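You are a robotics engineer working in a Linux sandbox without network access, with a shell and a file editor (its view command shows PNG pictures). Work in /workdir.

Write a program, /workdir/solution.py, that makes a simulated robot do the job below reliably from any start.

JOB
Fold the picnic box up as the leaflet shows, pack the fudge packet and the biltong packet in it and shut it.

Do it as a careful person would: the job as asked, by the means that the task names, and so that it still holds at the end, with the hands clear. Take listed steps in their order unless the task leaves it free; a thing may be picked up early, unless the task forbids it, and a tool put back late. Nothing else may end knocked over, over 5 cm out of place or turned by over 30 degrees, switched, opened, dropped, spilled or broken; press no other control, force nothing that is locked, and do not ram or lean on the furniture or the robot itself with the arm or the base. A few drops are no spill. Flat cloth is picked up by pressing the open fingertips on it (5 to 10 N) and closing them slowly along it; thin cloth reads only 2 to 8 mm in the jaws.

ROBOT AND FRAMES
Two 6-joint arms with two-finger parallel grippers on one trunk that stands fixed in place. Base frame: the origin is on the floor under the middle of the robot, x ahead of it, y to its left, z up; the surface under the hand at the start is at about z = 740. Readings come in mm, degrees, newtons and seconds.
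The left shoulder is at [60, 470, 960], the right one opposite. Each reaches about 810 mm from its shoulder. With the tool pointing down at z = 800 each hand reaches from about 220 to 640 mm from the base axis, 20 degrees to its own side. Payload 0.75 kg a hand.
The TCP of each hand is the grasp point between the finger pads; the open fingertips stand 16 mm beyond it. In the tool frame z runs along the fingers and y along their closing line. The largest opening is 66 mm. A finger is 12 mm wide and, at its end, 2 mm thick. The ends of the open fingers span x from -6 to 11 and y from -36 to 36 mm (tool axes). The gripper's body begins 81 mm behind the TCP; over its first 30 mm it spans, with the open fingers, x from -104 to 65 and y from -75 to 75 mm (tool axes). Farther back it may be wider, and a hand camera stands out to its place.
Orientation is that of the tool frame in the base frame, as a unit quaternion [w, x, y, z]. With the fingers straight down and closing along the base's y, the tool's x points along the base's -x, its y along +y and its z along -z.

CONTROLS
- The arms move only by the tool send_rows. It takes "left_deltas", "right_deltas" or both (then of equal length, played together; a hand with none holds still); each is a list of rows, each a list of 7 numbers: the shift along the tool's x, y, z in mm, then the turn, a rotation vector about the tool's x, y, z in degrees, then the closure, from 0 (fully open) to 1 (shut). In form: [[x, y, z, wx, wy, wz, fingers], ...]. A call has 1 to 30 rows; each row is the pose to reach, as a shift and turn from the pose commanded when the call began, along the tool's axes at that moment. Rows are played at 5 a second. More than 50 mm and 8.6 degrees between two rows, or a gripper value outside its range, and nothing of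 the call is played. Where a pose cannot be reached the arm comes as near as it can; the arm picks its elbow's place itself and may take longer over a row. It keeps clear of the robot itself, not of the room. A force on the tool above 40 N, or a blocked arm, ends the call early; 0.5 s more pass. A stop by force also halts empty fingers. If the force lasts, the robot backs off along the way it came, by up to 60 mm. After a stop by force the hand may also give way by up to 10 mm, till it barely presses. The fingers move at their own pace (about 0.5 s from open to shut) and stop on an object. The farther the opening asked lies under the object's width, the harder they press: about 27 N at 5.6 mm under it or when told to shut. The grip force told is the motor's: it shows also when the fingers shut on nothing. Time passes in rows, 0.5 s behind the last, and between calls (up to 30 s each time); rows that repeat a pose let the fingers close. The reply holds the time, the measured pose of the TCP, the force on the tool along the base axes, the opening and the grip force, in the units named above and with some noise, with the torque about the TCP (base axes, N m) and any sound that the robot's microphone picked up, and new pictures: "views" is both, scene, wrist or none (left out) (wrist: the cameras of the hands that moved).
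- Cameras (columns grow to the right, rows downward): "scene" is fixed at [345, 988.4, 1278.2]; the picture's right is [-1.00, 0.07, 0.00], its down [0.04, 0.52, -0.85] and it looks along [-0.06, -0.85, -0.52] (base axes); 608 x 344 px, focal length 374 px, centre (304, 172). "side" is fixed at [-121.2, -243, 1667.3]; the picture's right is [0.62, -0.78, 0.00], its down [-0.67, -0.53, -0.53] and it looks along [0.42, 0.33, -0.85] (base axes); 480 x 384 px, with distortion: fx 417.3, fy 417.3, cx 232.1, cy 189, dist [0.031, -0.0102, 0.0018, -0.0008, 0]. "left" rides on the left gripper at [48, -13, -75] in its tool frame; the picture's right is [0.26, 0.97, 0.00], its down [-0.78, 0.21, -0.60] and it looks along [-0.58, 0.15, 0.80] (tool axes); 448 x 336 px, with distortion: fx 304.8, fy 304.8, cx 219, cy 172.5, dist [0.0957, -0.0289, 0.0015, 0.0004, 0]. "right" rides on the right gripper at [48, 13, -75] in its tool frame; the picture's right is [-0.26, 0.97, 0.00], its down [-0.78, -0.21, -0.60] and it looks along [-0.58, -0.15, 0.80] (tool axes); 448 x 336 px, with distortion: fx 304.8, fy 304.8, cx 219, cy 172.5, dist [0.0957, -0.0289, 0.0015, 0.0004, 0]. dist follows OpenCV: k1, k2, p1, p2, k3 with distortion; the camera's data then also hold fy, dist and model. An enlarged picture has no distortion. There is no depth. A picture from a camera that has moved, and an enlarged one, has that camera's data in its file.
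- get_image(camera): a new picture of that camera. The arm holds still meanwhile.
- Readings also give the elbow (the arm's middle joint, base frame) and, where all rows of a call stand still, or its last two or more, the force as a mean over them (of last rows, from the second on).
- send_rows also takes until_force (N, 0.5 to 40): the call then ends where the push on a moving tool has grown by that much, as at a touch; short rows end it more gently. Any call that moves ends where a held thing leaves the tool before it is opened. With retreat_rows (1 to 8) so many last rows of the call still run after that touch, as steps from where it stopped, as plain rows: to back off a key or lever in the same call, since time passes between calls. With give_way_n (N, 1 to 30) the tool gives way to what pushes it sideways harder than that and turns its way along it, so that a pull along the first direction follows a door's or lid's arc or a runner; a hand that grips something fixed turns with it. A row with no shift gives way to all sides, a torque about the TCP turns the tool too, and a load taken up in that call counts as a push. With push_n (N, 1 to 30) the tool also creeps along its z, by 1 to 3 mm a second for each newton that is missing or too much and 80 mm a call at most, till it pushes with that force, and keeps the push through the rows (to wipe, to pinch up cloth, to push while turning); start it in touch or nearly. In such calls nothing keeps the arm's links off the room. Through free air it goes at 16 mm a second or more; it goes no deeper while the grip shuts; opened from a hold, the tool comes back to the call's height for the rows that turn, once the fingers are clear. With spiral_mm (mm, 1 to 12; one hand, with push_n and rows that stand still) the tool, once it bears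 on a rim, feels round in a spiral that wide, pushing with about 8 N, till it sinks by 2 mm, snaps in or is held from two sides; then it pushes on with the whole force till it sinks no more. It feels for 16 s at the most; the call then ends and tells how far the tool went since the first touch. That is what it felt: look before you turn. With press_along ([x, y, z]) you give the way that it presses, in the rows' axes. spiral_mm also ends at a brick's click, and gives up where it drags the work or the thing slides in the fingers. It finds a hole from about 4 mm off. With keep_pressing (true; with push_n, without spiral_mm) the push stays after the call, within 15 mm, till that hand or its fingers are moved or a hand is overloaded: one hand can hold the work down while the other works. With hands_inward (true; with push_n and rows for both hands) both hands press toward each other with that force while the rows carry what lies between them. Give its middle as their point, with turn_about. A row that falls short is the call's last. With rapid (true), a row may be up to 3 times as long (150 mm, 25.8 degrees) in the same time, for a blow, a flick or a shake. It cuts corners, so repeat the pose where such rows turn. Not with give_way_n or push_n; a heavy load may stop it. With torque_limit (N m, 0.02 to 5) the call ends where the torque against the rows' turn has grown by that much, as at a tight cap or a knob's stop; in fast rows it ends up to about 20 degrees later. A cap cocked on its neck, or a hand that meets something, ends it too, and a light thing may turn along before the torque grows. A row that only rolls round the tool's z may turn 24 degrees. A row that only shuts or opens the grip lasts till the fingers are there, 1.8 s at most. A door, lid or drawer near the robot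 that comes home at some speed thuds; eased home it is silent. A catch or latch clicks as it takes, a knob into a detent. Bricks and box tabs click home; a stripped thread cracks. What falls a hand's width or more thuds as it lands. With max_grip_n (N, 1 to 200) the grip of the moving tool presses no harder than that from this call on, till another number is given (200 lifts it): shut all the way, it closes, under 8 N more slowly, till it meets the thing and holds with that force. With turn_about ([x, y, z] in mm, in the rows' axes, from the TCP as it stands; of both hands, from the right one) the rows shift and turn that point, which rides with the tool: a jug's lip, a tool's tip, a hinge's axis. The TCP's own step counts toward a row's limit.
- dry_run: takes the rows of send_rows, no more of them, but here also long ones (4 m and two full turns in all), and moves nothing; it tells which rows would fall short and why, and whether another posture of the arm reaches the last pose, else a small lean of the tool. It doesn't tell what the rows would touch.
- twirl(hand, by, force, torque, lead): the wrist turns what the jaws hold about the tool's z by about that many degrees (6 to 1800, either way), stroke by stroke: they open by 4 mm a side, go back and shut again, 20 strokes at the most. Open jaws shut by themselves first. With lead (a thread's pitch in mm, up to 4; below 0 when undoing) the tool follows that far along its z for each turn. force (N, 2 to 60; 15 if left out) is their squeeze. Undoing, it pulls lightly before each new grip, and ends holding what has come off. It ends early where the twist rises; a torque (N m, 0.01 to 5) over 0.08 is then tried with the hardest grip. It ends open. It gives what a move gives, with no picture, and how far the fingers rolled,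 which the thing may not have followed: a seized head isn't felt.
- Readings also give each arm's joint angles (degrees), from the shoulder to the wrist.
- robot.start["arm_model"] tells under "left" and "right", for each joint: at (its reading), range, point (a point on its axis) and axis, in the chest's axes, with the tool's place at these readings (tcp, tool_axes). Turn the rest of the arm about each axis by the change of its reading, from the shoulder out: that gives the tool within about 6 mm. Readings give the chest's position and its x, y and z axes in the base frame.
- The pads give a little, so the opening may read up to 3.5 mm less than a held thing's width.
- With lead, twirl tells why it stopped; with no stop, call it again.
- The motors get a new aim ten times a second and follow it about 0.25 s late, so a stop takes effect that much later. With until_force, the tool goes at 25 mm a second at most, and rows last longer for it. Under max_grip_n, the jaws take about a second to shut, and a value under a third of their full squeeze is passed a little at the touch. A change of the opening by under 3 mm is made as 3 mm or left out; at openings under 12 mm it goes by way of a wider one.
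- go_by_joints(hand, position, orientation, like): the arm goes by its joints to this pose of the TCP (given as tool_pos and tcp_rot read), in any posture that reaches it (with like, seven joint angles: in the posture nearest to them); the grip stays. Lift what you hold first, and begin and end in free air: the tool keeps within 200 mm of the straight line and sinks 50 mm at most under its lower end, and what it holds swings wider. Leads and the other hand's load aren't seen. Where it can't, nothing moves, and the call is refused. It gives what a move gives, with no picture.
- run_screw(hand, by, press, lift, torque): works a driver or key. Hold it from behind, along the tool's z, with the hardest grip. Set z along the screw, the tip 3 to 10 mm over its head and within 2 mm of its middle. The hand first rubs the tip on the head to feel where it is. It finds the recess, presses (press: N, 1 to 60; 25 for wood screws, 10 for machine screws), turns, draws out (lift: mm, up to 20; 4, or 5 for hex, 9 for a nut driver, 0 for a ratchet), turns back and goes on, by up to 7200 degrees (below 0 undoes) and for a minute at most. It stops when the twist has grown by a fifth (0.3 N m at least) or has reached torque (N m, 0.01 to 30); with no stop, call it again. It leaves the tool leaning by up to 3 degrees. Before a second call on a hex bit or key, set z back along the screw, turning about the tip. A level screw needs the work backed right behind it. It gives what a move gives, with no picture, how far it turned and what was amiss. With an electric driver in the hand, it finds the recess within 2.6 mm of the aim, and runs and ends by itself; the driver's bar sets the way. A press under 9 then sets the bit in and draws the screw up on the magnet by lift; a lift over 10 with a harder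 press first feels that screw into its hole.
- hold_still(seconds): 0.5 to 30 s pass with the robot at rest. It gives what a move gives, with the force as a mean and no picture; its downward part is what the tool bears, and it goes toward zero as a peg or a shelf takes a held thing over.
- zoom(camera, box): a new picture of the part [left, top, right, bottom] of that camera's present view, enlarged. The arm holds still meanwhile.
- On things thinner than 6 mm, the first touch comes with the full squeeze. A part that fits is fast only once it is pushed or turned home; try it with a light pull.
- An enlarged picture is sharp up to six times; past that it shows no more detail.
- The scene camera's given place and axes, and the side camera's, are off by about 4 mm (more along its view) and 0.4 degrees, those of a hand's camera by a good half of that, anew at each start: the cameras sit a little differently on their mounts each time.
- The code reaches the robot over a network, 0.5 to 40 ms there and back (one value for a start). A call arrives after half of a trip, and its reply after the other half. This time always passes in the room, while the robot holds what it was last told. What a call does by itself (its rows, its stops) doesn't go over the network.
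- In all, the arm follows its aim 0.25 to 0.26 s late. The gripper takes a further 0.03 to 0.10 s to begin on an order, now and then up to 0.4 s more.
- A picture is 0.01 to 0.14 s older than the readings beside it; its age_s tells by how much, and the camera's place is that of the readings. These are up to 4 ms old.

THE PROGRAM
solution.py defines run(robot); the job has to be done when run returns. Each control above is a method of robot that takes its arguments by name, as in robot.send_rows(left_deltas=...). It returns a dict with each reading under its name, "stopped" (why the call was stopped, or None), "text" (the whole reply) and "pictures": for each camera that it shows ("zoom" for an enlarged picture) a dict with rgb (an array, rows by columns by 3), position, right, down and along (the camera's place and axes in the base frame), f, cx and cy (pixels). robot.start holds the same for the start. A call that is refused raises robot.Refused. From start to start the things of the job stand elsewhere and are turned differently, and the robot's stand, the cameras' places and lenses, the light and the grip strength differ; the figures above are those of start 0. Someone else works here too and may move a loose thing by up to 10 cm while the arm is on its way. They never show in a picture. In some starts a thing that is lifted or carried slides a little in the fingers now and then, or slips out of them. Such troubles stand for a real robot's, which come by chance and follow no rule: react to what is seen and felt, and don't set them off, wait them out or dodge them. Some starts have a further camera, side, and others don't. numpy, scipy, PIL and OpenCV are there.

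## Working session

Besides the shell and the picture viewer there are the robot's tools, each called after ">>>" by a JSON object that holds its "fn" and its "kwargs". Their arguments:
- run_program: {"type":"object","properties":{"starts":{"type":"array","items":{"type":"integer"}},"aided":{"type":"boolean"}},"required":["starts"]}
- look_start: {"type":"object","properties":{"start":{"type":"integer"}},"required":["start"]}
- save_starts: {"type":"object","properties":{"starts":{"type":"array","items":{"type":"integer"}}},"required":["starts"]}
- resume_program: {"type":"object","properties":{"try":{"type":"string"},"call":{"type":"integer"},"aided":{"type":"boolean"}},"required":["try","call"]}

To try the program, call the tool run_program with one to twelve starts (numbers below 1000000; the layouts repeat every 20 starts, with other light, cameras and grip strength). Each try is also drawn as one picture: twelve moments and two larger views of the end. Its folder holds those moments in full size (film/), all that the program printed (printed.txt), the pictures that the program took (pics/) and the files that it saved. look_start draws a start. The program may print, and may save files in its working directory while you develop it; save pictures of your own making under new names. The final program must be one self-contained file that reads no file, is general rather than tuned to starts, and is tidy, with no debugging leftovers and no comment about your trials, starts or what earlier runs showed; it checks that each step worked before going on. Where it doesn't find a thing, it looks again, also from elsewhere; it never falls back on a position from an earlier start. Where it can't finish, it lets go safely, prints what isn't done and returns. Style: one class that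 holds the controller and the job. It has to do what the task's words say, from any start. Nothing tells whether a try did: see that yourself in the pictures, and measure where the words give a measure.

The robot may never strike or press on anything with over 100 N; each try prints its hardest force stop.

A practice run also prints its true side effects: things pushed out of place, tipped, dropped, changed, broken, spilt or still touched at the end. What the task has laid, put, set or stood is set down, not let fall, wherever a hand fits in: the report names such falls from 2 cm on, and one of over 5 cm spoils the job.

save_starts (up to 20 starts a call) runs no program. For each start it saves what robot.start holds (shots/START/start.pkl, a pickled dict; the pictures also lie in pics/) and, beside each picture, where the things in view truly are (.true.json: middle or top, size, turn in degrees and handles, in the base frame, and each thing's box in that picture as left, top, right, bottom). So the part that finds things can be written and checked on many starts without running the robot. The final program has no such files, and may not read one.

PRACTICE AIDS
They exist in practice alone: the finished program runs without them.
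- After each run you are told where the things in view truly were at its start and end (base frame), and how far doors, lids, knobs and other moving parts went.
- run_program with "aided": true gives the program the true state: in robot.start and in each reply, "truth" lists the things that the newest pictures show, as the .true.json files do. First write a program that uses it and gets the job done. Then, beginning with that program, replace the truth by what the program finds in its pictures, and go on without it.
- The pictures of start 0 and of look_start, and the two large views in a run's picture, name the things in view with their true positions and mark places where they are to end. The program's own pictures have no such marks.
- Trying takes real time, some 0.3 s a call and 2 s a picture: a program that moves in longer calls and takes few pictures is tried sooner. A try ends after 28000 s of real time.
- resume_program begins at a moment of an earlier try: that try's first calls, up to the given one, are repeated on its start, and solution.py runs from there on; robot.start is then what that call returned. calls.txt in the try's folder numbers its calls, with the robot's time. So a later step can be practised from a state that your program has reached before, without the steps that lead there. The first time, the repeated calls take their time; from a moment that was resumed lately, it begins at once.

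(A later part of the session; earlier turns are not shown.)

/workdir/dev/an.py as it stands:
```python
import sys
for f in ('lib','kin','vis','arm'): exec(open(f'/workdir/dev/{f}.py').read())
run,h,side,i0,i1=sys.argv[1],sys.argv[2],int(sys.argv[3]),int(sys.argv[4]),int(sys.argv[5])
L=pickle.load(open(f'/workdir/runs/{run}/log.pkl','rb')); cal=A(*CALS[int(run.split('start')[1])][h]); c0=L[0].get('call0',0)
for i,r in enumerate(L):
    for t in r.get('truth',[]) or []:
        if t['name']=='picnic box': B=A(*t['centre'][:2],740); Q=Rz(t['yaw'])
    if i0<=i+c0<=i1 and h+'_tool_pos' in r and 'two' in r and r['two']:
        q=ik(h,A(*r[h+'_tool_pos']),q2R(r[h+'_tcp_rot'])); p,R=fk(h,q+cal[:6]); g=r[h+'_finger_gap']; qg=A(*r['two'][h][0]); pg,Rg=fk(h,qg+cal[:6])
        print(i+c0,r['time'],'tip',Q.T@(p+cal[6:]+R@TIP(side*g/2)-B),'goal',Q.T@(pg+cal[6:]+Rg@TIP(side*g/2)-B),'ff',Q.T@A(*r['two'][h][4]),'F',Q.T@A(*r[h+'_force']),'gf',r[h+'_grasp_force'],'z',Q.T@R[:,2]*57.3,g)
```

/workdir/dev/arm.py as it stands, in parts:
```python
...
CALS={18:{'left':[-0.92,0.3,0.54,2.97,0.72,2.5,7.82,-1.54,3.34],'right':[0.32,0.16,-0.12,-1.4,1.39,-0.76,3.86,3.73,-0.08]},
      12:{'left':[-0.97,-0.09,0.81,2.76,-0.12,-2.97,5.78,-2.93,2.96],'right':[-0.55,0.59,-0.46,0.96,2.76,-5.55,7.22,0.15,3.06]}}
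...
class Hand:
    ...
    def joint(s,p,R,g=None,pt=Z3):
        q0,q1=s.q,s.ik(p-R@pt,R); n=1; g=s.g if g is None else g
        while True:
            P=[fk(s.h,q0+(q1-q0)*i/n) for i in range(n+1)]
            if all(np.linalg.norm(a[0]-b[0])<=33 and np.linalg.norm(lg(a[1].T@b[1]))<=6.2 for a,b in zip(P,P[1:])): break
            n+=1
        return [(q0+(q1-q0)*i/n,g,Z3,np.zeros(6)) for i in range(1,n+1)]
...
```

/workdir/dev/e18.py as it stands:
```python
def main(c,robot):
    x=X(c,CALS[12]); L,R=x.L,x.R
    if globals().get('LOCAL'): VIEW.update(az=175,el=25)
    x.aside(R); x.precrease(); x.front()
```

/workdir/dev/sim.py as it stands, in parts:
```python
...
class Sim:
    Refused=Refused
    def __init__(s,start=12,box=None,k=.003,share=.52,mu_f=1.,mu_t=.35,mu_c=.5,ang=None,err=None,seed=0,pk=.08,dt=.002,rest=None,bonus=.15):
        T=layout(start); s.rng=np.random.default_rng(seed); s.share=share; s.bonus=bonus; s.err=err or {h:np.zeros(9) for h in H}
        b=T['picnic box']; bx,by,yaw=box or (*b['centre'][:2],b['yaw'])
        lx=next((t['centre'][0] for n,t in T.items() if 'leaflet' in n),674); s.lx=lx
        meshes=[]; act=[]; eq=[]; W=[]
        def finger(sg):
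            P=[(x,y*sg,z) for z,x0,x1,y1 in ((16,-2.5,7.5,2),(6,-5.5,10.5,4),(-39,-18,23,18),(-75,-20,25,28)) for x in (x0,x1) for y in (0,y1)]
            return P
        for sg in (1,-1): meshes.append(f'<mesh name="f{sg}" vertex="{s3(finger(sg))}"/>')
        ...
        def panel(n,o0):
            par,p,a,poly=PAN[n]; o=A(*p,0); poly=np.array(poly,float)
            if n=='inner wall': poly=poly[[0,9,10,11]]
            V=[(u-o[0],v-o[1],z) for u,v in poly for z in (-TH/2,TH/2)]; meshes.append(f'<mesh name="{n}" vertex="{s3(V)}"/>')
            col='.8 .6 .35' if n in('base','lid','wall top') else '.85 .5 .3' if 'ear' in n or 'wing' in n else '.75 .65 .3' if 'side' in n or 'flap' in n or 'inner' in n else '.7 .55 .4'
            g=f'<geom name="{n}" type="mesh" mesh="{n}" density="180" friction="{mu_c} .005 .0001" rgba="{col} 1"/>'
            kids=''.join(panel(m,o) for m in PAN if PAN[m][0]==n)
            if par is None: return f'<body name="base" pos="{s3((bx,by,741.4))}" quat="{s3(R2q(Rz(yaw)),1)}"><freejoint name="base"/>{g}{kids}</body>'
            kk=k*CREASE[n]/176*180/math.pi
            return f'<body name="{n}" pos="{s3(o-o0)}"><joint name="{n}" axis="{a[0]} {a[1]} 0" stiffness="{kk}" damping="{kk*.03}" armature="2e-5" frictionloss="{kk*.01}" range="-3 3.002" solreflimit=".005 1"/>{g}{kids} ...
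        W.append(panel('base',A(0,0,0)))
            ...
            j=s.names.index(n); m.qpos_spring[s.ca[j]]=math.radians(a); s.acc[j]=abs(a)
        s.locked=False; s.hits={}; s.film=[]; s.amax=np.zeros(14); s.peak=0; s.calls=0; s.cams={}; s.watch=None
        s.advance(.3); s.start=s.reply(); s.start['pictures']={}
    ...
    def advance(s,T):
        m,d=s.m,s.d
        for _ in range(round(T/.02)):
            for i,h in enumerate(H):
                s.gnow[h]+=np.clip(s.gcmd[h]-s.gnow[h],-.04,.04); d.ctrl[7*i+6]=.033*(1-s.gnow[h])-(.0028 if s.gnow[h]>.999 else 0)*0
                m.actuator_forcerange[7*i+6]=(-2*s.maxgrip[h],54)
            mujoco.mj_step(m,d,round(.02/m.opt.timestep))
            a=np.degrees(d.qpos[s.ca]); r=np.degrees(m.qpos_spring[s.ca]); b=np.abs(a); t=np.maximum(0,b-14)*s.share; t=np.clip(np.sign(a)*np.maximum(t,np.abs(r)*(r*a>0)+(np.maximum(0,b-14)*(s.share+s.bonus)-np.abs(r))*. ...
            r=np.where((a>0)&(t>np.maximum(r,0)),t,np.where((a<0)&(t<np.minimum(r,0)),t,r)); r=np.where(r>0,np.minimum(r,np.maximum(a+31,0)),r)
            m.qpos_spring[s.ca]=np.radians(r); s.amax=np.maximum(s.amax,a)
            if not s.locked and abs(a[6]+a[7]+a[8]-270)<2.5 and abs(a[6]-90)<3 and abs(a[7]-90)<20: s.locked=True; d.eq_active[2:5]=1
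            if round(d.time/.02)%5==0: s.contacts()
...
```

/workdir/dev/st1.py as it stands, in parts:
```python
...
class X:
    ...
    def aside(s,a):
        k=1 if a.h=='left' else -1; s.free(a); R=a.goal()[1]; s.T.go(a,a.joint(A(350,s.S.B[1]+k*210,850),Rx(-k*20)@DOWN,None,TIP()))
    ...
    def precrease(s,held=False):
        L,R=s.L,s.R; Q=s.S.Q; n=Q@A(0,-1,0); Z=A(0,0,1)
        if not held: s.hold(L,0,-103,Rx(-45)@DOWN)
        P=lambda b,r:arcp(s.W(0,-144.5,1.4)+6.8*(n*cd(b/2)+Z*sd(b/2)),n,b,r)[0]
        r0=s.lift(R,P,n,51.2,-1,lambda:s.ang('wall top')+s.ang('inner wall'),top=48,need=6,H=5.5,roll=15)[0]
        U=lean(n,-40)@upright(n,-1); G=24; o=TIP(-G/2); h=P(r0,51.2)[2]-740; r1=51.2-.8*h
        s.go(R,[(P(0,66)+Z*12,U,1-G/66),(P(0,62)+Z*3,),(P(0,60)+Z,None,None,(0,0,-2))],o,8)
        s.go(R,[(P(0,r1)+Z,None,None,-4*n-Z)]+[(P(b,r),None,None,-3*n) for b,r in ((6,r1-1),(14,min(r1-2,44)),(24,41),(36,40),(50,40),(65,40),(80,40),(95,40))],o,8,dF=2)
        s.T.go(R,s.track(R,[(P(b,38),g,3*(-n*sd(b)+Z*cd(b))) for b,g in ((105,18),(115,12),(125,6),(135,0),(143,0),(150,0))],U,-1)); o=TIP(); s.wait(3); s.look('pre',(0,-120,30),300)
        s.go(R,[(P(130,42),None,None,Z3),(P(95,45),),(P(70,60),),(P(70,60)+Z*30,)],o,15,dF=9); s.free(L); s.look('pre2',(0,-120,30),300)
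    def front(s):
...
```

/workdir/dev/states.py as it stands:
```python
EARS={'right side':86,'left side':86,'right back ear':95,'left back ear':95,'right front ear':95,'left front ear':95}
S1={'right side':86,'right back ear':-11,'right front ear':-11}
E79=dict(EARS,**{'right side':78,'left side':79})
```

>>> {"fn": "resume_program", "kwargs": {"try": "032_start12", "call": 127, "aided": true}}

```text
start 12: the program ran to its end; ended at 286 s after 44 calls; force stops 0; side effects: picnic is still touched; picture: runs/034_start12/film.png
truly, at the start (base frame, mm): picnic box middle [375.0, 124.0, 741.0], turned 8.0 degrees; fudge packet middle [304.0, -193.0, 751.0], turned -94.0 degrees; picnic box inside top [375.0, 126.0, 743.0], turned 8.0 degrees; biltong packet middle [424.0, -258.0, 751.0], turned 177.0 degrees; picnic box left side middle [263.0, 109.0, 741.0], turned to 0.0 degrees (shut 90.0, open 0.0); picnic box front wall middle [391.0, 7.0, 741.0], turned to -0.0 degrees (shut 90.0, open 0.0); picnic box left front ear middle [279.0, -7.0, 741.0], turned to -0.0 degrees (shut 90.0, open 0.0); picnic box wall top middle [395.0, -22.0, 741.0], turned to -0.0 degrees (shut 90.0, open 0.0); picnic box inner wall middle [399.0, -52.0, 741.0], turned to -0.0 degrees (shut 90.0, open 0.0); picnic box right side middle [487.0, 140.0, 741.0], turned to 0.0 degrees (shut 90.0, open 0.0); picnic box back wall middle [359.0, 242.0, 741.0], turned to -0.0 degrees (shut 90.0, open 0.0); picnic box right front ear middle [503.0, 23.0, 741.0], turned to -0.0 degrees (shut 90.0, open 0.0); picnic box left back ear middle [247.0, 225.0, 741.0], turned to 0.0 degrees (shut 90.0, open 0.0); picnic box right back ear middle [471.0, 256.0, 741.0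], turned to 0.0 degrees (shut 90.0, open 0.0); picnic box lid middle [344.0, 354.0, 741.0], turned to 0.0 degrees (shut 90.0, open 0.0); soap mould leaflet middle [676.0, -126.0, 873.0], turned 90.0 degrees
truly, at the end (base frame, mm): picnic box middle [376.0, 98.0, 741.0], turned 6.0 degrees; fudge packet middle [304.0, -193.0, 751.0], turned -94.0 degrees; picnic box inside top [376.0, 99.0, 743.0], turned 6.0 degrees; biltong packet middle [424.0, -258.0, 751.0], turned 177.0 degrees; picnic box inner wall middle [386.0, -2.0, 809.0], turned to 1.6 degrees (shut 90.0, open 0.0); picnic box wall top middle [388.0, -22.0, 787.0], turned to 77.6 degrees (shut 90.0, open 0.0); picnic box front wall middle [386.0, -9.0, 763.0], turned to 54.3 degrees (shut 90.0, open 0.0); picnic box right back ear middle [430.0, 187.0, 772.0], turned to 98.2 degrees (shut 90.0, open 0.0); picnic box left back ear middle [306.0, 173.0, 772.0], turned to 102.3 degrees (shut 90.0, open 0.0); picnic box right side middle [466.0, 107.0, 768.0], turned to 80.7 degrees (shut 90.0, open 0.0); picnic box right front ear middle [446.0, 20.0, 772.0], turned to 98.2 degrees (shut 90.0, open 0.0); picnic box left front ear middle [322.0, 8.0, 772.0], turned to 98.7 degrees (shut 90.0, open 0.0); picnic box left side middle [286.0, 89.0, 768.0], turned to 80.9 degrees (shut 90.0, open 0.0); picnic box back wall middle [364.0, 215.0, 741.0], turned to 0.0 degrees (shut 90.0, open 0.0); picnic box lid middle [353.0, 328.0, 742.0], turned to -0.0 degrees (shut 90.0, open 0.0); picnic box right lid wing middle [455.0, 341.0, 742.0], turned to 0.0 degrees (shut 90.0, open 0.0)
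truly, parts that move: picnic box left side turns from 90 (shut) to 0 (open) degrees: 0 at the start, 0 to 80.9 on the way, 80.9 at the end; picnic box front wall turns from 90 (shut) to 0 (open) degrees: -0 at the start, -0 to 101.4 on the way, 54.3 at the end; picnic box left front ear turns from 90 (shut) to 0 (open) degrees: -0 at the start, -0 to 152 on the way, 98.7 at the end; picnic box wall top turns from 90 (shut) to 0 (open) degrees: -0 at the start, -0 to 135 on the way, 77.6 at the end; picnic box inner wall turns from 90 (shut) to 0 (open) degrees: -0 at the start, -2.5 to 14.6 on the way, 1.6 at the end; picnic box right side turns from 90 (shut) to 0 (open) degrees: 0 at the start, 0 to 80.7 on the way, 80.7 at the end; picnic box back wall turns from 90 (shut) to 0 (open) degrees: -0 at the start, -0.1 to -0 on the way, 0 at the end; picnic box right front ear turns from 90 (shut) to 0 (open) degrees: -0 at the start, -0 to 152.2 on the way, 98.2 at the end
```

```bash
cd /workdir; dev/show 4 0.6
```

```text
   stroke from 0.1 to 48: off -15.9 gf 0.0 tip [  -8.8 -170.1   43.3]
[135] lift t=238.9 ls:80 lfe:98 wt:1 iw:1 rs:78 rfe:98 lbe:102 rbe:98 [373.0, 96.0, 742.0] 5.0 0
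   stroke from 1.9 to 48: off -3.2 gf 2.6 tip [   0.8 -182.8   41. ]
[140] lift t=246.1 ls:80 lfe:98 wt:14 iw:1 rs:78 rfe:98 lbe:102 rbe:98 [373.0, 96.0, 742.0] 5.0 0
[145] pre t=257.4 ls:80 lfe:98 wt:135 iw:9 rs:78 rfe:98 lbe:102 rbe:98 [373.0, 96.0, 742.0] 5.0 0
[149] pre2 t=261.8 ls:80 lfe:98 wt:76 iw:2 rs:78 rfe:98 lbe:102 rbe:98 [373.0, 96.0, 742.0] 4.0 0
[157] ready t=272.3 ls:80 lfe:98 wt:76 iw:2 rs:78 rfe:98 lbe:102 rbe:98 [373.0, 95.0, 741.0] 4.0 0
[159] 35 t=275.5 ls:80 fw:13 lfe:98 wt:76 iw:1 rs:78 rfe:98 lbe:102 rbe:98 [374.0, 96.0, 741.0] 5.0 0
[161] 86 t=278.0 ls:80 fw:90 lfe:107 wt:68 iw:1 rs:79 rfe:108 lbe:102 rbe:98 [376.0, 98.0, 741.0] 6.0 0
[163] down t=279.6 ls:78 fw:95 lfe:127 wt:66 iw:1 rs:79 rfe:131 lbe:102 rbe:98 [376.0, 98.0, 741.0] 6.0 0
    right +y [  5.1 -48.6  73.3] -y [  4.2 -85.7  54. ] F [-2.  -6.7 17.5] T [-31.7  14.3   8. ] gap 41.8 gf 0.2 dq [ 0.1  1.3  1.7 -0.7  0.  -0.1]
[165] down t=281.1 ls:74 fw:101 lfe:149 wt:68 rs:74 rfe:149 lbe:102 rbe:98 [376.0, 98.0, 741.0] 6.0 0
    right +y [  5.5 -61.   57.9] -y [  5.  -77.5  56.6] F [ 2.9 -0.4 16.3] T [ 30.8   5.9 -11. ] gap 16.5 gf 2.2 dq [-0.1  1.6  2.2 -0.7  1.6 -0.2]
time: 283.8
left_tool_pos: [382.4, 120.4, 759.2]
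left_tcp_rot: [0.03, -0.039, 0.949, -0.31]
left_force: [-3.3, 3.6, 31.3]
left_mean force: [-3.25, 3.44, 31.82]
left_ft_torque: [-0.23, 0.25, -0.01]
left_finger_gap: 0.0
left_grasp_force: 21.3
left_joint angles: [37.2, 35.0, 0.0, 112.0, 78.1, 25.4, -28.9]
left_elbow: [236.0, 336.0, 1172.1]
right_tool_pos: [384.8, 40.9, 814.7]
right_tcp_rot: [0.046, 0.003, 0.997, 0.062]
right_force: [4.6, 5.1, 20.2]
right_mean force: [4.7, 4.69, 19.38]
right_ft_torque: [-0.02, 0.18, -0.1]
right_finger_gap: 0.0
right_grasp_force: 20.8
right_joint angles: [57.8, 56.2, 0.0, 46.4, -0.7, 68.7, 58.3]
right_elbow: [211.0, -231.0, 1078.0]
right joints allow a turn about the tool's z of: [110.0, -230.0]
chest position: [-0.4, 0.1, 959.9]
chest axes: [[1.0, 0.0, 0.0006], [0.0, 1.0, 0.0], [-0.0006, 0.0, 1.0]]
[168] pinch t=283.8 ls:78 fw:95 lfe:152 wt:82 iw:-2 rs:78 rfe:152 lbe:102 rbe:98 [376.0, 98.0, 741.0] 6.0 0
    right +y [  5.2 -65.6  56.8] -y [  5.2 -65.6  56.8] F [ 5.1  4.6 20.2] T [ -0.2  18.1 -10. ] gap 0.0 gf 20.8 dq [-0.6  1.9  3.1 -0.2  1.  -0.4]
[171] front t=286.2 ls:81 fw:54 lfe:99 wt:78 iw:2 rs:81 rfe:98 lbe:102 rbe:98 [376.0, 98.0, 741.0] 6.0 0
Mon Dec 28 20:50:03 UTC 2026
```

View /workdir/dev/m.png

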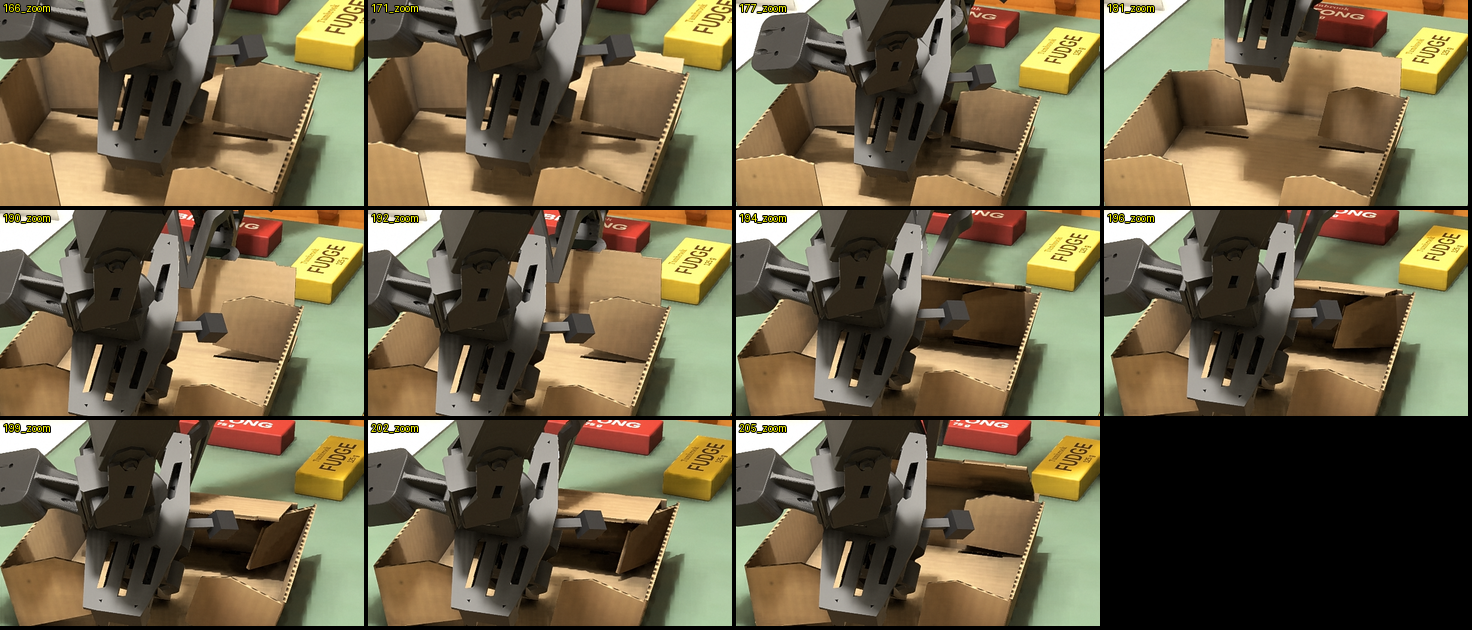

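```bash
cd /workdir; python3 - <<'E'
s=open('dev/sim.py').read()
s=s.replace('stiffness="{kk}" damping="{kk*.03}" armature="2e-5" frictionloss="{kk*.01}"','stiffness="{kk*5.5}" damping="{kk*.03}" armature="4e-5" frictionloss="{kk*math.radians(3.3)}" solreffriction=".005 1" solimpfriction=".995 .999 .001"')
s=s.replace("s.locked=False;","s.cj=np.array([m.joint(n).id for n in s.names]); s.k0=m.jnt_stiffness[s.cj].copy(); s.locked=False;")
s=s.replace("m.qpos_spring[s.ca]=np.radians(r); s.amax=np.maximum(s.amax,a)","m.qpos_spring[s.ca]=np.radians(r); s.amax=np.maximum(s.amax,a); s.acc=np.maximum(s.acc,np.abs(a)); m.jnt_stiffness[s.cj]=s.k0*(1/5.5+4.5/5.5*np.exp(-np.maximum(0,s.acc-15)/12))")
s=s.replace("share=.52,","share=.5,").replace("bonus=.15","bonus=.14")
open('dev/sim.py','w').write(s)
E
echo "E82=dict(EARS,**{'right side':84,'left side':84,'right front ear':80,'left front ear':80})" >> dev/states.py
dev/loc "12,box=(372,96,3),ang=E79" dev/prim.py dev/st1.py dev/e18.py;  dev/loc "12,box=(372,96,3),ang=E82" dev/prim.py dev/st1.py dev/e18.py
```

```text
   stroke from 0.19999999999999998 to 48: off -16.3 gf 0 tip [  -8.  -169.7   46.2]
[13] lift t=20.5 rs:78 ls:79 rbe:95 lbe:95 rfe:95 lfe:95 [372.0, 98.4, 741.4] 3.1 0
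   stroke from 0.30000000000000004 to 48: off -16.3 gf 0 tip [  -8.1 -169.7   46.1]
[18] lift t=27.5 rs:78 ls:79 rbe:95 lbe:95 rfe:95 lfe:95 [372.0, 99.6, 741.3] 3.2 0
   stroke from 0.2 to 48: off -16.4 gf 0 tip [  -8.2 -169.6   46.2]
[23] lift t=34.5 rs:78 ls:79 rbe:95 lbe:95 rfe:95 lfe:95 wt:1 [372.0, 100.4, 741.3] 3.3 0
   stroke from 0.3 to 48: off -16.4 gf 0 tip [  -8.3 -169.6   46.1]
[28] lift t=41.5 rs:78 ls:79 rbe:95 lbe:95 rfe:95 lfe:95 wt:1 [372.1, 101.3, 741.3] 3.3 0
   stroke from 0.39999999999999997 to 48: off -16.4 gf 0 tip [  -8.3 -169.6   46. ]
[33] lift t=48.5 rs:78 ls:79 rbe:95 lbe:95 rfe:95 lfe:95 wt:1 [372.2, 102.1, 741.3] 3.3 0
   stroke from 0.39999999999999997 to 48: off -16.5 gf 0 tip [  -8.3 -169.5   46.1]
[38] lift t=55.5 rs:78 ls:79 rbe:95 lbe:95 rfe:95 lfe:95 wt:1 [372.1, 102.6, 741.3] 3.4 0
8.1s real, 56s sim, peak 32 {}
near {}
   stroke from 0.3 to 48: off -16.3 gf 0 tip [  -8.  -169.7   46.1]
[13] lift t=20.5 rs:84 ls:84 rbe:95 lbe:95 rfe:80 lfe:80 [372.0, 98.4, 741.3] 3.2 0
   stroke from 0.2 to 48: off -16.4 gf 0 tip [  -8.1 -169.6   46.2]
[18] lift t=27.5 rs:84 ls:84 rbe:95 lbe:95 rfe:80 lfe:80 [372.1, 99.8, 741.3] 3.3 0
   stroke from 0.3 to 48: off -16.4 gf 0 tip [  -8.2 -169.6   46.1]
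[23] lift t=34.5 rs:84 ls:84 rbe:95 lbe:95 rfe:80 lfe:80 wt:1 [372.2, 100.9, 741.3] 3.3 0
   stroke from 0.3 to 48: off -16.4 gf 0 tip [  -8.3 -169.6   46.1]
[28] lift t=41.5 rs:84 ls:84 rbe:95 lbe:95 rfe:80 lfe:80 wt:1 [372.3, 101.7, 741.3] 3.4 0
   stroke from 0.3 to 48: off -16.5 gf 0 tip [  -8.4 -169.5   46.1]
[33] lift t=48.5 rs:84 ls:84 rbe:95 lbe:95 rfe:80 lfe:80 wt:1 [372.3, 102.4, 741.3] 3.4 0
   stroke from 0.39999999999999997 to 48: off -16.5 gf 0 tip [  -8.5 -169.5   46.1]
[38] lift t=55.5 rs:84 ls:84 rbe:95 lbe:95 rfe:80 lfe:80 wt:1 [372.3, 103.3, 741.3] 3.4 0
7.7s real, 56s sim, peak 32 {}
near {}Traceback (most recent call last):
  File "<string>", line 4, in main
  File "<string>", line 71, in precrease
  File "<string>", line 66, in lift
RuntimeError: no lift
Traceback (most recent call last):
  File "<string>", line 4, in main
  File "<string>", line 71, in precrease
  File "<string>", line 66, in lift
RuntimeError: no lift
```

```bash
cd /workdir; python3 dev/an.py 033_start12 right -1 128 187 | awk '{n++; if (n%4==3) print}'; echo; python3 dev/an.py 034_start12 right -1 128 148; echo; python3 dev/an.py 032_start12 left 1 52 60
```

```text
130 233.0 tip [  -1.3 -201.5    5.8] goal [  -1.2 -203.3    9.9] ff [0. 6. 0.] F [ 0.6 -7.2 -2.2] gf 3.6 z [ -0.1   4.9 -57.1] 51.7
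135 239.3 tip [  -0.2 -201.6    7.1] goal [  -1.2 -203.3   10. ] ff [0. 6. 0.] F [ 1.4 -6.1 -2.1] gf 2.4 z [  0.1   2.3 -57.3] 51.7
140 245.7 tip [  -4.9 -192.4    6.5] goal [  -1.2 -202.8   10. ] ff [0. 6. 0.] F [ 3.7 -2.1 -5.6] gf 0.0 z [ -0.2   0.9 -57.3] 50.6
145 252.0 tip [   1.6 -196.5    8.2] goal [  -1.2 -202.8   10. ] ff [0. 6. 0.] F [ 4.3 -1.3 -5.8] gf 0.0 z [  0.5  -3.1 -57.2] 50.6
150 258.0 tip [  -0.1 -200.9    7.7] goal [  -1.2 -203.2   10. ] ff [0. 6. 0.] F [ 1.1 -5.7 -3. ] gf 3.0 z [  0.2   2.3 -57.3] 51.5
155 263.9 tip [  -5.6 -191.7    7.7] goal [  -1.2 -202.8   10. ] ff [0. 6. 0.] F [ 1.8 -3.1 -5. ] gf 0.1 z [  0.2   1.1 -57.3] 50.6
160 270.0 tip [  -1.9 -193.7    6.1] goal [  -1.2 -202.8   10. ] ff [0. 6. 0.] F [ 5.5  0.7 -7.1] gf 0.0 z [  0.3  -3.1 -57.2] 50.6
165 276.7 tip [  -1.  -200.9    7.4] goal [  -1.2 -203.3    9.9] ff [0. 6. 0.] F [-0.1 -6.4 -3.6] gf 3.1 z [  0.2   9.9 -56.4] 51.7
170 283.4 tip [  -1.4 -200.     8.9] goal [  -1.2 -203.3    9.7] ff [0. 6. 0.] F [ 1.7 -5.4 -3.2] gf 3.2 z [  0.1  19.6 -53.8] 51.7
175 289.5 tip [  -2.1 -200.4    8.3] goal [  -1.2 -203.3    9.9] ff [0. 6. 0.] F [ 0.9 -6.6 -2.8] gf 2.7 z [ -0.1   9.8 -56.5] 51.7
180 295.8 tip [  -4.6 -191.8   11.2] goal [  -1.2 -202.8   10. ] ff [0. 3. 0.] F [ 1.1  0.5 -2.8] gf 0.0 z [ -0.    2.9 -57.2] 50.6
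185 302.4 tip [   1.7 -201.1    7.1] goal [  -1.3 -204.7   10. ] ff [ 0.1 10.   0. ] F [  2.2 -10.1  -3.4] gf 5.0 z [  0.7   2.4 -57.2] 52.4

128 229.3 tip [  -2.8 -209.2   88.3] goal [  -2.9 -209.8   90. ] ff [0. 0. 0.] F [ 0.3  0.1 -2.7] gf 0.1 z [ -0.5   4.9 -57.1] 50.6
129 230.2 tip [   1.3 -210.1   90.7] goal [  -1.2 -210.8   89.9] ff [0. 0. 0.] F [ 4.   3.5 -1.3] gf 0.1 z [  0.2  14.9 -55.3] 50.6
130 231.8 tip [   1.7 -209.1   10.6] goal [  -1.2 -210.8    8.9] ff [0. 0. 0.] F [0.3 0.2 1.5] gf 0.1 z [  0.2  15.  -55.3] 50.6
131 232.9 tip [   1.  -210.1    0. ] goal [  -1.1 -210.7   -0.1] ff [ 0.  0. -3.] F [0.3 0.1 8.7] gf 0.1 z [  0.2  14.8 -55.4] 50.4
132 234.8 tip [  -1.1 -201.8    1.9] goal [  -1.2 -204.4   -0.2] ff [0.  5.5 0. ] F [-2.1 -8.9 -0.6] gf 4.1 z [  0.2  14.8 -55.3] 51.9
133 236.9 tip [  -9.8 -171.4   43.2] goal [  -1.1 -187.3   41.1] ff [0.  5.5 0. ] F [-0.7  0.2 -3.1] gf 0.0 z [  0.2  15.7 -55.1] 50.6
134 238.9 tip [   0.1 -212.    12.4] goal [  -1.2 -213.8    9.9] ff [0. 0. 0.] F [ 0.7  1.9 -0.8] gf 0.0 z [  0.1  14.9 -55.3] 50.6
136 240.1 tip [  -0.6 -210.5   -0. ] goal [  -1.1 -210.7   -0.1] ff [ 0.  0. -3.] F [-1.3 -1.   5.5] gf 0.1 z [  0.1  15.  -55.3] 50.4
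137 242.1 tip [  -0.8 -201.6    1.7] goal [  -1.1 -203.4   -0.2] ff [0.  5.5 0. ] F [-1.2 -7.7 -1.6] gf 3.6 z [  0.1  14.7 -55.4] 51.9
138 244.2 tip [  -0.2 -183.5   40.8] goal [  -1.  -186.7   39.3] ff [0.  5.5 0. ] F [ 0.  -6.3 -0.4] gf 2.6 z [  0.2  14.9 -55.3] 51.5
139 246.1 tip [   1.1 -210.9   11.6] goal [  -1.2 -212.8    9.9] ff [0. 0. 0.] F [ 2.3  2.5 -1. ] gf 0.1 z [  0.2  15.1 -55.3] 50.6
141 248.3 tip [   2.1 -209.9    2.1] goal [  -1.2 -211.5    0.9] ff [ 0.  0. -2.] F [-2.9 -0.8  0.8] gf 0.1 z [  0.4  36.8 -43.9] 24.4
142 252.2 tip [  -2.1 -145.2   46. ] goal [  -0.8 -147.4   46. ] ff [0. 3. 0.] F [-3.5 -4.7 -0.2] gf 1.4 z [ -0.1  36.7 -44. ] 25.1
143 253.9 tip [  -0.7 -109.9   30.2] goal [  -0.6 -114.    28.2] ff [ 0.   1.5 -2.6] F [-2.1 -1.9  3.9] gf 20.8 z [  0.3  36.9 -43.8] 0.0
146 259.4 tip [   1.  -170.8   93.9] goal [  -0.9 -171.9   91.2] ff [0. 0. 0.] F [ 0.9 -0.2 -2.2] gf 21.0 z [  0.3  37.1 -43.7] 0.0
147 260.5 tip [   4.  -170.8   94.2] goal [   2.1 -171.9   91.2] ff [0. 0. 0.] F [-0.1  0.5 -3.2] gf 20.8 z [ -0.4  37.1 -43.7] 0.0
148 261.8 tip [   4.1 -170.7   94.6] goal [   2.1 -171.9   91.2] ff [0. 0. 0.] F [ 0.   0.  -2.6] gf 20.7 z [ -0.4  37.1 -43.7] 0.0

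52 85.0 tip [-136.4   45.     5.6] goal [-138.1   43.1    5.2] ff [ 6. -0. -2.] F [-11.9   4.6   5. ] gf 0.3 z [  2.5   0.3 -57.2] 66.0
53 87.1 tip [-107.3   44.8   39.9] goal [-114.3   43.    37.8] ff [ 6. -0.  0.] F [-5.8 -1.  -1.3] gf 0.1 z [  2.9  -0.4 -57.2] 66.0
54 88.5 tip [-70.5  45.4  41.3] goal [-72.7  42.9  40.8] ff [ 4. -0.  0.] F [-8.   2.8  0.7] gf 2.3 z [  2.3  -0.1 -57.3] 27.3
55 90.0 tip [-51.   45.5  31. ] goal [-52.6  42.9  27.2] ff [ 4.  -0.  -5.7] F [-9.1  5.7 13.6] gf 2.6 z [  2.6  -0.1 -57.2] 15.2
58 102.2 tip [-103.4   41.6   42. ] goal [-105.8   42.    39.8] ff [0. 0. 0.] F [ 1.3 -2.2  0.2] gf 0.0 z [  2.8  -0.4 -57.2] 57.6
59 103.2 tip [-99.3  44.7  80.9] goal [-101.8   42.    79.9] ff [0. 0. 0.] F [-1.1 -0.  -2.2] gf 0.1 z [  2.8   0.3 -57.2] 57.6
60 103.9 tip [-99.3  44.7  81.3] goal [-101.8   42.    79.9] ff [0. 0. 0.] F [-0.9  1.1 -1.6] gf 0.0 z [  2.8   0.3 -57.2] 57.6
```

```bash
cd /workdir; sed -i 's/box=None,k=.003/box=None,k=.0019/' dev/sim.py; sed -i 's/need=6,H=5.5,roll=15/need=6,H=7,roll=15/' dev/st1.py
dev/loc "12,box=(372,96,3),ang=E79" dev/prim.py dev/st1.py dev/e18.py | cut -c1-150;  dev/loc "12,box=(372,96,3),ang=E82" dev/prim.py dev/st1.py dev/e18.py | cut -c1-150
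```

```text
   stroke from 0.09999999999999998 to 48: off -14.6 gf 0.7 tip [  -3.9 -171.4   47.5]
[13] lift t=20.7 rs:78 ls:79 rbe:95 lbe:95 rfe:95 lfe:95 wt:20 [372.1, 98.8, 741.4] 3.1 0
[18] pre t=31.6 rs:78 ls:79 rbe:95 lbe:95 rfe:95 lfe:95 wt:133 iw:10 [371.7, 99.5, 741.3] 3.3 0
[22] pre2 t=35.9 rs:78 ls:79 rbe:95 lbe:95 rfe:95 lfe:95 wt:70 [371.6, 99.6, 741.4] 3.3 0
[30] ready t=45.4 rs:78 ls:79 rbe:95 lbe:95 rfe:95 lfe:95 wt:69 [371.7, 99.6, 741.3] 3.4 0
[32] 35 t=48.5 rs:78 ls:79 rbe:95 lbe:95 rfe:95 lfe:95 fw:29 wt:69 [373.2, 102.3, 741.3] 4.2 0
[34] 86 t=51.0 rs:79 ls:80 rbe:95 lbe:95 rfe:104 lfe:102 fw:87 wt:68 [373.4, 102.7, 741.3] 4.2 0
[36] down t=52.5 rs:79 ls:79 rbe:95 lbe:95 rfe:119 lfe:119 fw:96 wt:64 [373.5, 102.9, 741.2] 4.3 0
    right +y [ -0.3 -49.2  73.7] -y [ -0.8 -86.8  54.2] F [-14.3 -19.8  20.9] T [ 191.7 -198.9 -100. ] gap 42.3 gf 0 dq [-0.4  1.8  0.8 -0.6  0.  -0.5
[38] down t=54.0 rs:82 ls:82 rbe:95 lbe:95 rfe:129 lfe:129 fw:94 wt:75 iw:4 [373.6, 103.1, 741.2] 4.3 0
    right +y [  0.3 -61.3  59.1] -y [  0.1 -76.9  57.8] F [-17.9 -26.4  18.6] T [ 558.8 -370.9    0. ] gap 15.6 gf 0.6 dq [-0.8  2.1  1.3 -0.5  1.7 -0

[41] pinch t=56.4 rs:86 ls:86 rbe:95 lbe:95 rfe:131 lfe:131 fw:92 wt:87 iw:-1 [373.7, 103.2, 741.2] 4.3 0
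    right +y [  0.2 -69.7  56.3] -y [  0.2 -69.7  56.3] F [ 1.  -0.6 23.8] T [-41.7  46.2   1. ] gap 0.0 gf 0.1 dq [-0.9  2.6  1.6 -0.3  1.  -0.3]
[44] front t=58.6 rs:81 ls:82 rbe:95 lbe:95 rfe:93 lfe:93 fw:49 wt:71 [373.6, 103.1, 741.3] 4.3 0
7.0s real, 59s sim, peak 33 {}
near {}
   stroke from 0.2 to 48: off -11.5 gf 1.3 tip [  -1.7 -174.5   48.7]
[13] lift t=20.7 rs:84 ls:84 rbe:95 lbe:95 rfe:80 lfe:80 wt:17 [372.2, 99.3, 741.3] 3.1 0
[18] pre t=31.4 rs:84 ls:84 rbe:95 lbe:95 rfe:82 lfe:82 wt:133 iw:10 [371.8, 99.8, 741.3] 3.3 0
[22] pre2 t=35.7 rs:84 ls:84 rbe:95 lbe:95 rfe:82 lfe:82 wt:70 [371.7, 99.9, 741.4] 3.4 0
[30] ready t=45.2 rs:84 ls:84 rbe:95 lbe:95 rfe:82 lfe:82 wt:70 [371.8, 99.9, 741.3] 3.4 0
[32] 35 t=48.3 rs:84 ls:84 rbe:95 lbe:95 rfe:82 lfe:82 fw:29 wt:69 [373.3, 102.5, 741.3] 4.2 0
[34] 86 t=50.8 rs:84 ls:84 rbe:95 lbe:95 rfe:96 lfe:96 fw:87 wt:68 [373.6, 103.0, 741.3] 4.3 0
[36] down t=52.3 rs:82 ls:82 rbe:95 lbe:95 rfe:112 lfe:112 fw:93 wt:67 [373.7, 103.2, 741.2] 4.3 0
    right +y [  0.3 -51.5  73.8] -y [ -0.3 -89.2  54.5] F [-14.9 -21.2  22.2] T [ 181.  -194.1  -98. ] gap 42.4 gf 0 dq [-0.2  1.9  0.7 -0.6 -0.4 -0.5
[38] down t=53.8 rs:83 ls:83 rbe:95 lbe:95 rfe:125 lfe:125 fw:93 wt:76 iw:4 [373.8, 103.4, 741.2] 4.3 0
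    right +y [  0.7 -62.6  58.5] -y [  0.6 -78.2  57.4] F [-18.3 -27.   18.6] T [ 561.5 -374.3    1. ] gap 15.6 gf 0.4 dq [-0.7  2.1  1.3 -0.5  1.6 -0

[41] pinch t=56.2 rs:87 ls:87 rbe:95 lbe:95 rfe:126 lfe:126 fw:91 wt:88 iw:-1 [373.8, 103.5, 741.2] 4.3 0
    right +y [  0.8 -71.4  56. ] -y [  0.8 -71.4  56. ] F [ 1.  -0.8 23.9] T [-50.   54.9   1. ] gap 0.0 gf 0.1 dq [-0.7  2.6  1.5 -0.3  0.8 -0.2]
[44] front t=58.4 rs:87 ls:87 rbe:95 lbe:95 rfe:85 lfe:85 fw:48 wt:71 [373.8, 103.4, 741.3] 4.3 0
8.7s real, 58s sim, peak 33 {}
near {}
```

View /workdir/dev/m.png

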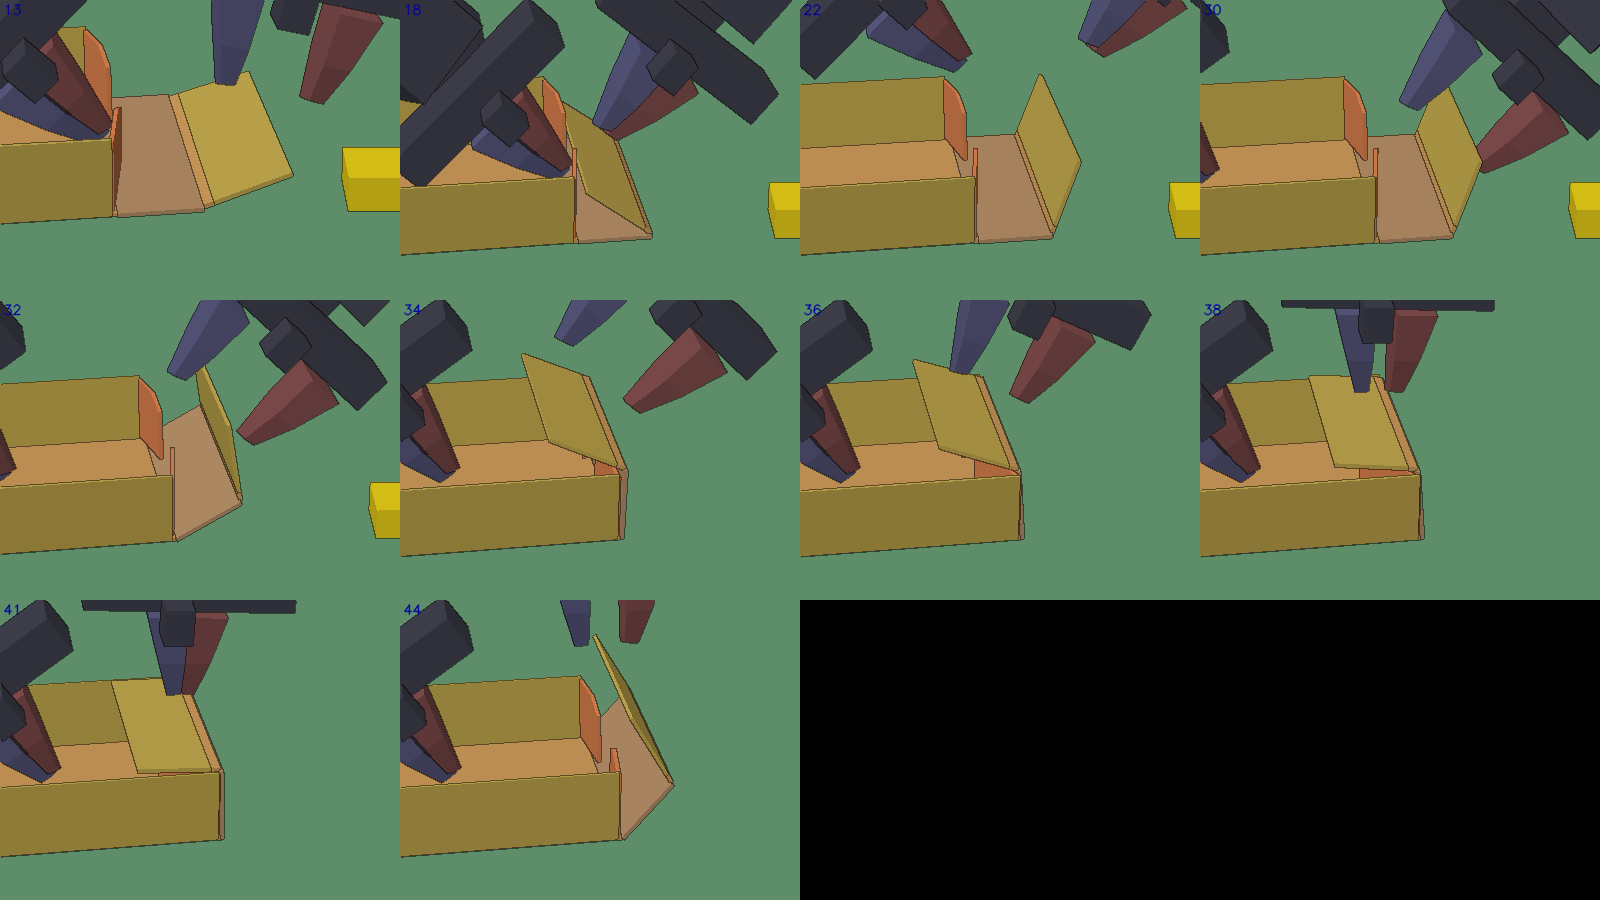

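```bash
cd /workdir; cat > dev/e24.py <<'E'
def main(c,robot):
    x=X(c,CALS[12]); L,R=x.L,x.R
    if globals().get('LOCAL'): VIEW.update(az=175,el=25)
    x.aside(R); x.front()
E
cat >> dev/states.py <<'E'
def FS0(side,ear,wt,iw=0): return dict(EARS,**{'right side':side,'left side':side,'right front ear':ear,'left front ear':ear,'wall top':wt,'inner wall':iw})
E
for a in "84,50,70" "84,60,70" "84,60,55" "88,60,70" "88,80,70" "80,55,55"; do echo "== $a"; dev/loc "12,box=(372,96,3),ang=FS0($a)" dev/prim.py dev/st1.py dev/e24.py | grep '^\[' | sed 's/rbe:95 lbe:95//' | cut -c1-110; done
```

```text
== 84,50,70
[10] ready t=15.2 rs:84 ls:84  rfe:50 lfe:50 wt:70 [372.0, 95.8, 741.3] 3.0 0
[12] 35 t=18.3 rs:73 ls:73  rfe:54 lfe:54 fw:24 wt:70 [373.3, 98.0, 741.3] 3.8 0
[14] 86 t=20.8 rs:81 ls:81  rfe:97 lfe:97 fw:87 wt:63 [373.5, 98.5, 741.3] 3.9 0
[16] down t=22.3 rs:82 ls:82  rfe:110 lfe:110 fw:93 wt:67 [373.6, 98.7, 741.2] 3.9 0
[18] down t=23.8 rs:84 ls:84  rfe:122 lfe:122 fw:93 wt:77 iw:4 [373.8, 99.0, 741.2] 4.0 0
[21] pinch t=26.2 rs:88 ls:88  rfe:123 lfe:123 fw:91 wt:89 iw:-1 [373.8, 99.1, 741.2] 4.0 0
[24] front t=28.4 rs:86 ls:86  rfe:84 lfe:84 fw:47 wt:73 [373.8, 99.0, 741.3] 4.0 0
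== 84,60,70
[10] ready t=15.2 rs:84 ls:84  rfe:60 lfe:60 wt:70 [372.0, 95.8, 741.3] 3.0 0
[12] 35 t=18.3 rs:78 ls:78  rfe:63 lfe:63 fw:26 wt:70 [373.2, 97.9, 741.3] 3.7 0
[14] 86 t=20.8 rs:82 ls:82  rfe:98 lfe:98 fw:88 wt:65 [373.4, 98.3, 741.3] 3.8 0
[16] down t=22.3 rs:82 ls:82  rfe:110 lfe:110 fw:93 wt:67 [373.6, 98.6, 741.2] 3.9 0
[18] down t=23.8 rs:84 ls:84  rfe:124 lfe:124 fw:93 wt:77 iw:4 [373.7, 98.8, 741.2] 3.9 0
[21] pinch t=26.2 rs:88 ls:88  rfe:124 lfe:124 fw:91 wt:88 iw:-1 [373.7, 98.9, 741.2] 3.9 0
[24] front t=28.4 rs:86 ls:86  rfe:84 lfe:84 fw:48 wt:73 [373.6, 98.8, 741.3] 3.9 0
== 84,60,55
[10] ready t=15.2 rs:84 ls:84  rfe:60 lfe:60 wt:3 iw:-4 [377.4, 102.6, 741.3] 6.3 0
[12] 35 t=18.3 rs:84 ls:84  rfe:60 lfe:60 wt:31 [377.4, 102.4, 741.3] 6.3 0
[14] 86 t=20.8 rs:84 ls:84  rfe:60 lfe:60 wt:31 [377.3, 102.2, 741.3] 6.3 0
[16] down t=22.3 rs:84 ls:84  rfe:60 lfe:60 wt:32 [377.3, 102.2, 741.3] 6.3 0
[18] down t=23.8 rs:84 ls:84  rfe:60 lfe:60 wt:32 [377.3, 102.1, 741.3] 6.3 0
[21] pinch t=26.2 rs:84 ls:84  rfe:60 lfe:60 wt:32 [377.2, 102.0, 741.3] 6.3 0
[24] front t=28.4 rs:84 ls:84  rfe:60 lfe:60 wt:32 [377.1, 102.0, 741.3] 6.3 0
== 88,60,70
[10] ready t=15.2 rs:88 ls:88  rfe:60 lfe:60 wt:70 [372.0, 95.8, 741.3] 3.0 0
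[12] 35 t=18.3 rs:78 ls:78  rfe:64 lfe:64 fw:26 wt:70 [373.3, 98.0, 741.3] 3.8 0
[14] 86 t=20.8 rs:88 ls:88  rfe:89 lfe:89 fw:88 wt:68 [373.5, 98.4, 741.3] 3.9 0
[16] down t=22.3 rs:89 ls:89  rfe:90 lfe:90 fw:91 wt:69 [373.6, 98.7, 741.2] 3.9 0
[18] down t=23.8 rs:89 ls:89  rfe:90 lfe:90 fw:91 wt:91 iw:3 [373.9, 99.1, 741.2] 4.0 0
[21] pinch t=26.2 rs:90 ls:90  rfe:90 lfe:90 fw:91 wt:98 [374.1, 99.6, 741.2] 4.0 0
[24] front t=28.4 rs:90 ls:90  rfe:87 lfe:87 fw:48 wt:73 [374.1, 99.6, 741.3] 4.0 0
== 88,80,70
[10] ready t=15.2 rs:88 ls:88  rfe:80 lfe:80 wt:70 [372.0, 95.8, 741.3] 3.0 0
[12] 35 t=18.3 rs:87 ls:87  rfe:80 lfe:80 fw:27 wt:70 [373.2, 97.8, 741.3] 3.7 0
[14] 86 t=20.8 rs:87 ls:87  rfe:93 lfe:93 fw:89 wt:70 [373.3, 98.2, 741.3] 3.8 0
[16] down t=22.3 rs:87 ls:87  rfe:95 lfe:95 fw:91 wt:70 [373.5, 98.6, 741.2] 3.9 0
[18] down t=23.8 rs:89 ls:89  rfe:95 lfe:95 fw:91 wt:89 iw:5 [373.8, 99.0, 741.2] 3.9 0
[21] pinch t=26.2 rs:91 ls:91  rfe:94 lfe:94 fw:91 wt:97 [374.0, 99.5, 741.2] 4.0 0
[24] front t=28.4 rs:90 ls:90  rfe:88 lfe:88 fw:48 wt:73 iw:1 [374.0, 99.5, 741.3] 4.0 0
== 80,55,55
[10] ready t=15.2 rs:80 ls:80  rfe:55 lfe:55 wt:3 iw:-4 [377.3, 102.5, 741.3] 6.2 0
[12] 35 t=18.3 rs:80 ls:80  rfe:55 lfe:55 wt:31 [377.3, 102.3, 741.3] 6.2 0
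[14] 86 t=20.8 rs:80 ls:80  rfe:55 lfe:55 wt:31 [377.3, 102.1, 741.3] 6.3 0
[16] down t=22.3 rs:80 ls:80  rfe:55 lfe:55 wt:31 [377.2, 102.1, 741.3] 6.3 0
[18] down t=23.8 rs:80 ls:80  rfe:55 lfe:55 wt:32 [377.2, 102.0, 741.3] 6.3 0
[21] pinch t=26.2 rs:80 ls:80  rfe:55 lfe:55 wt:32 [377.1, 101.9, 741.3] 6.3 0
[24] front t=28.4 rs:80 ls:80  rfe:55 lfe:55 wt:32 [377.1, 101.9, 741.3] 6.3 0
```

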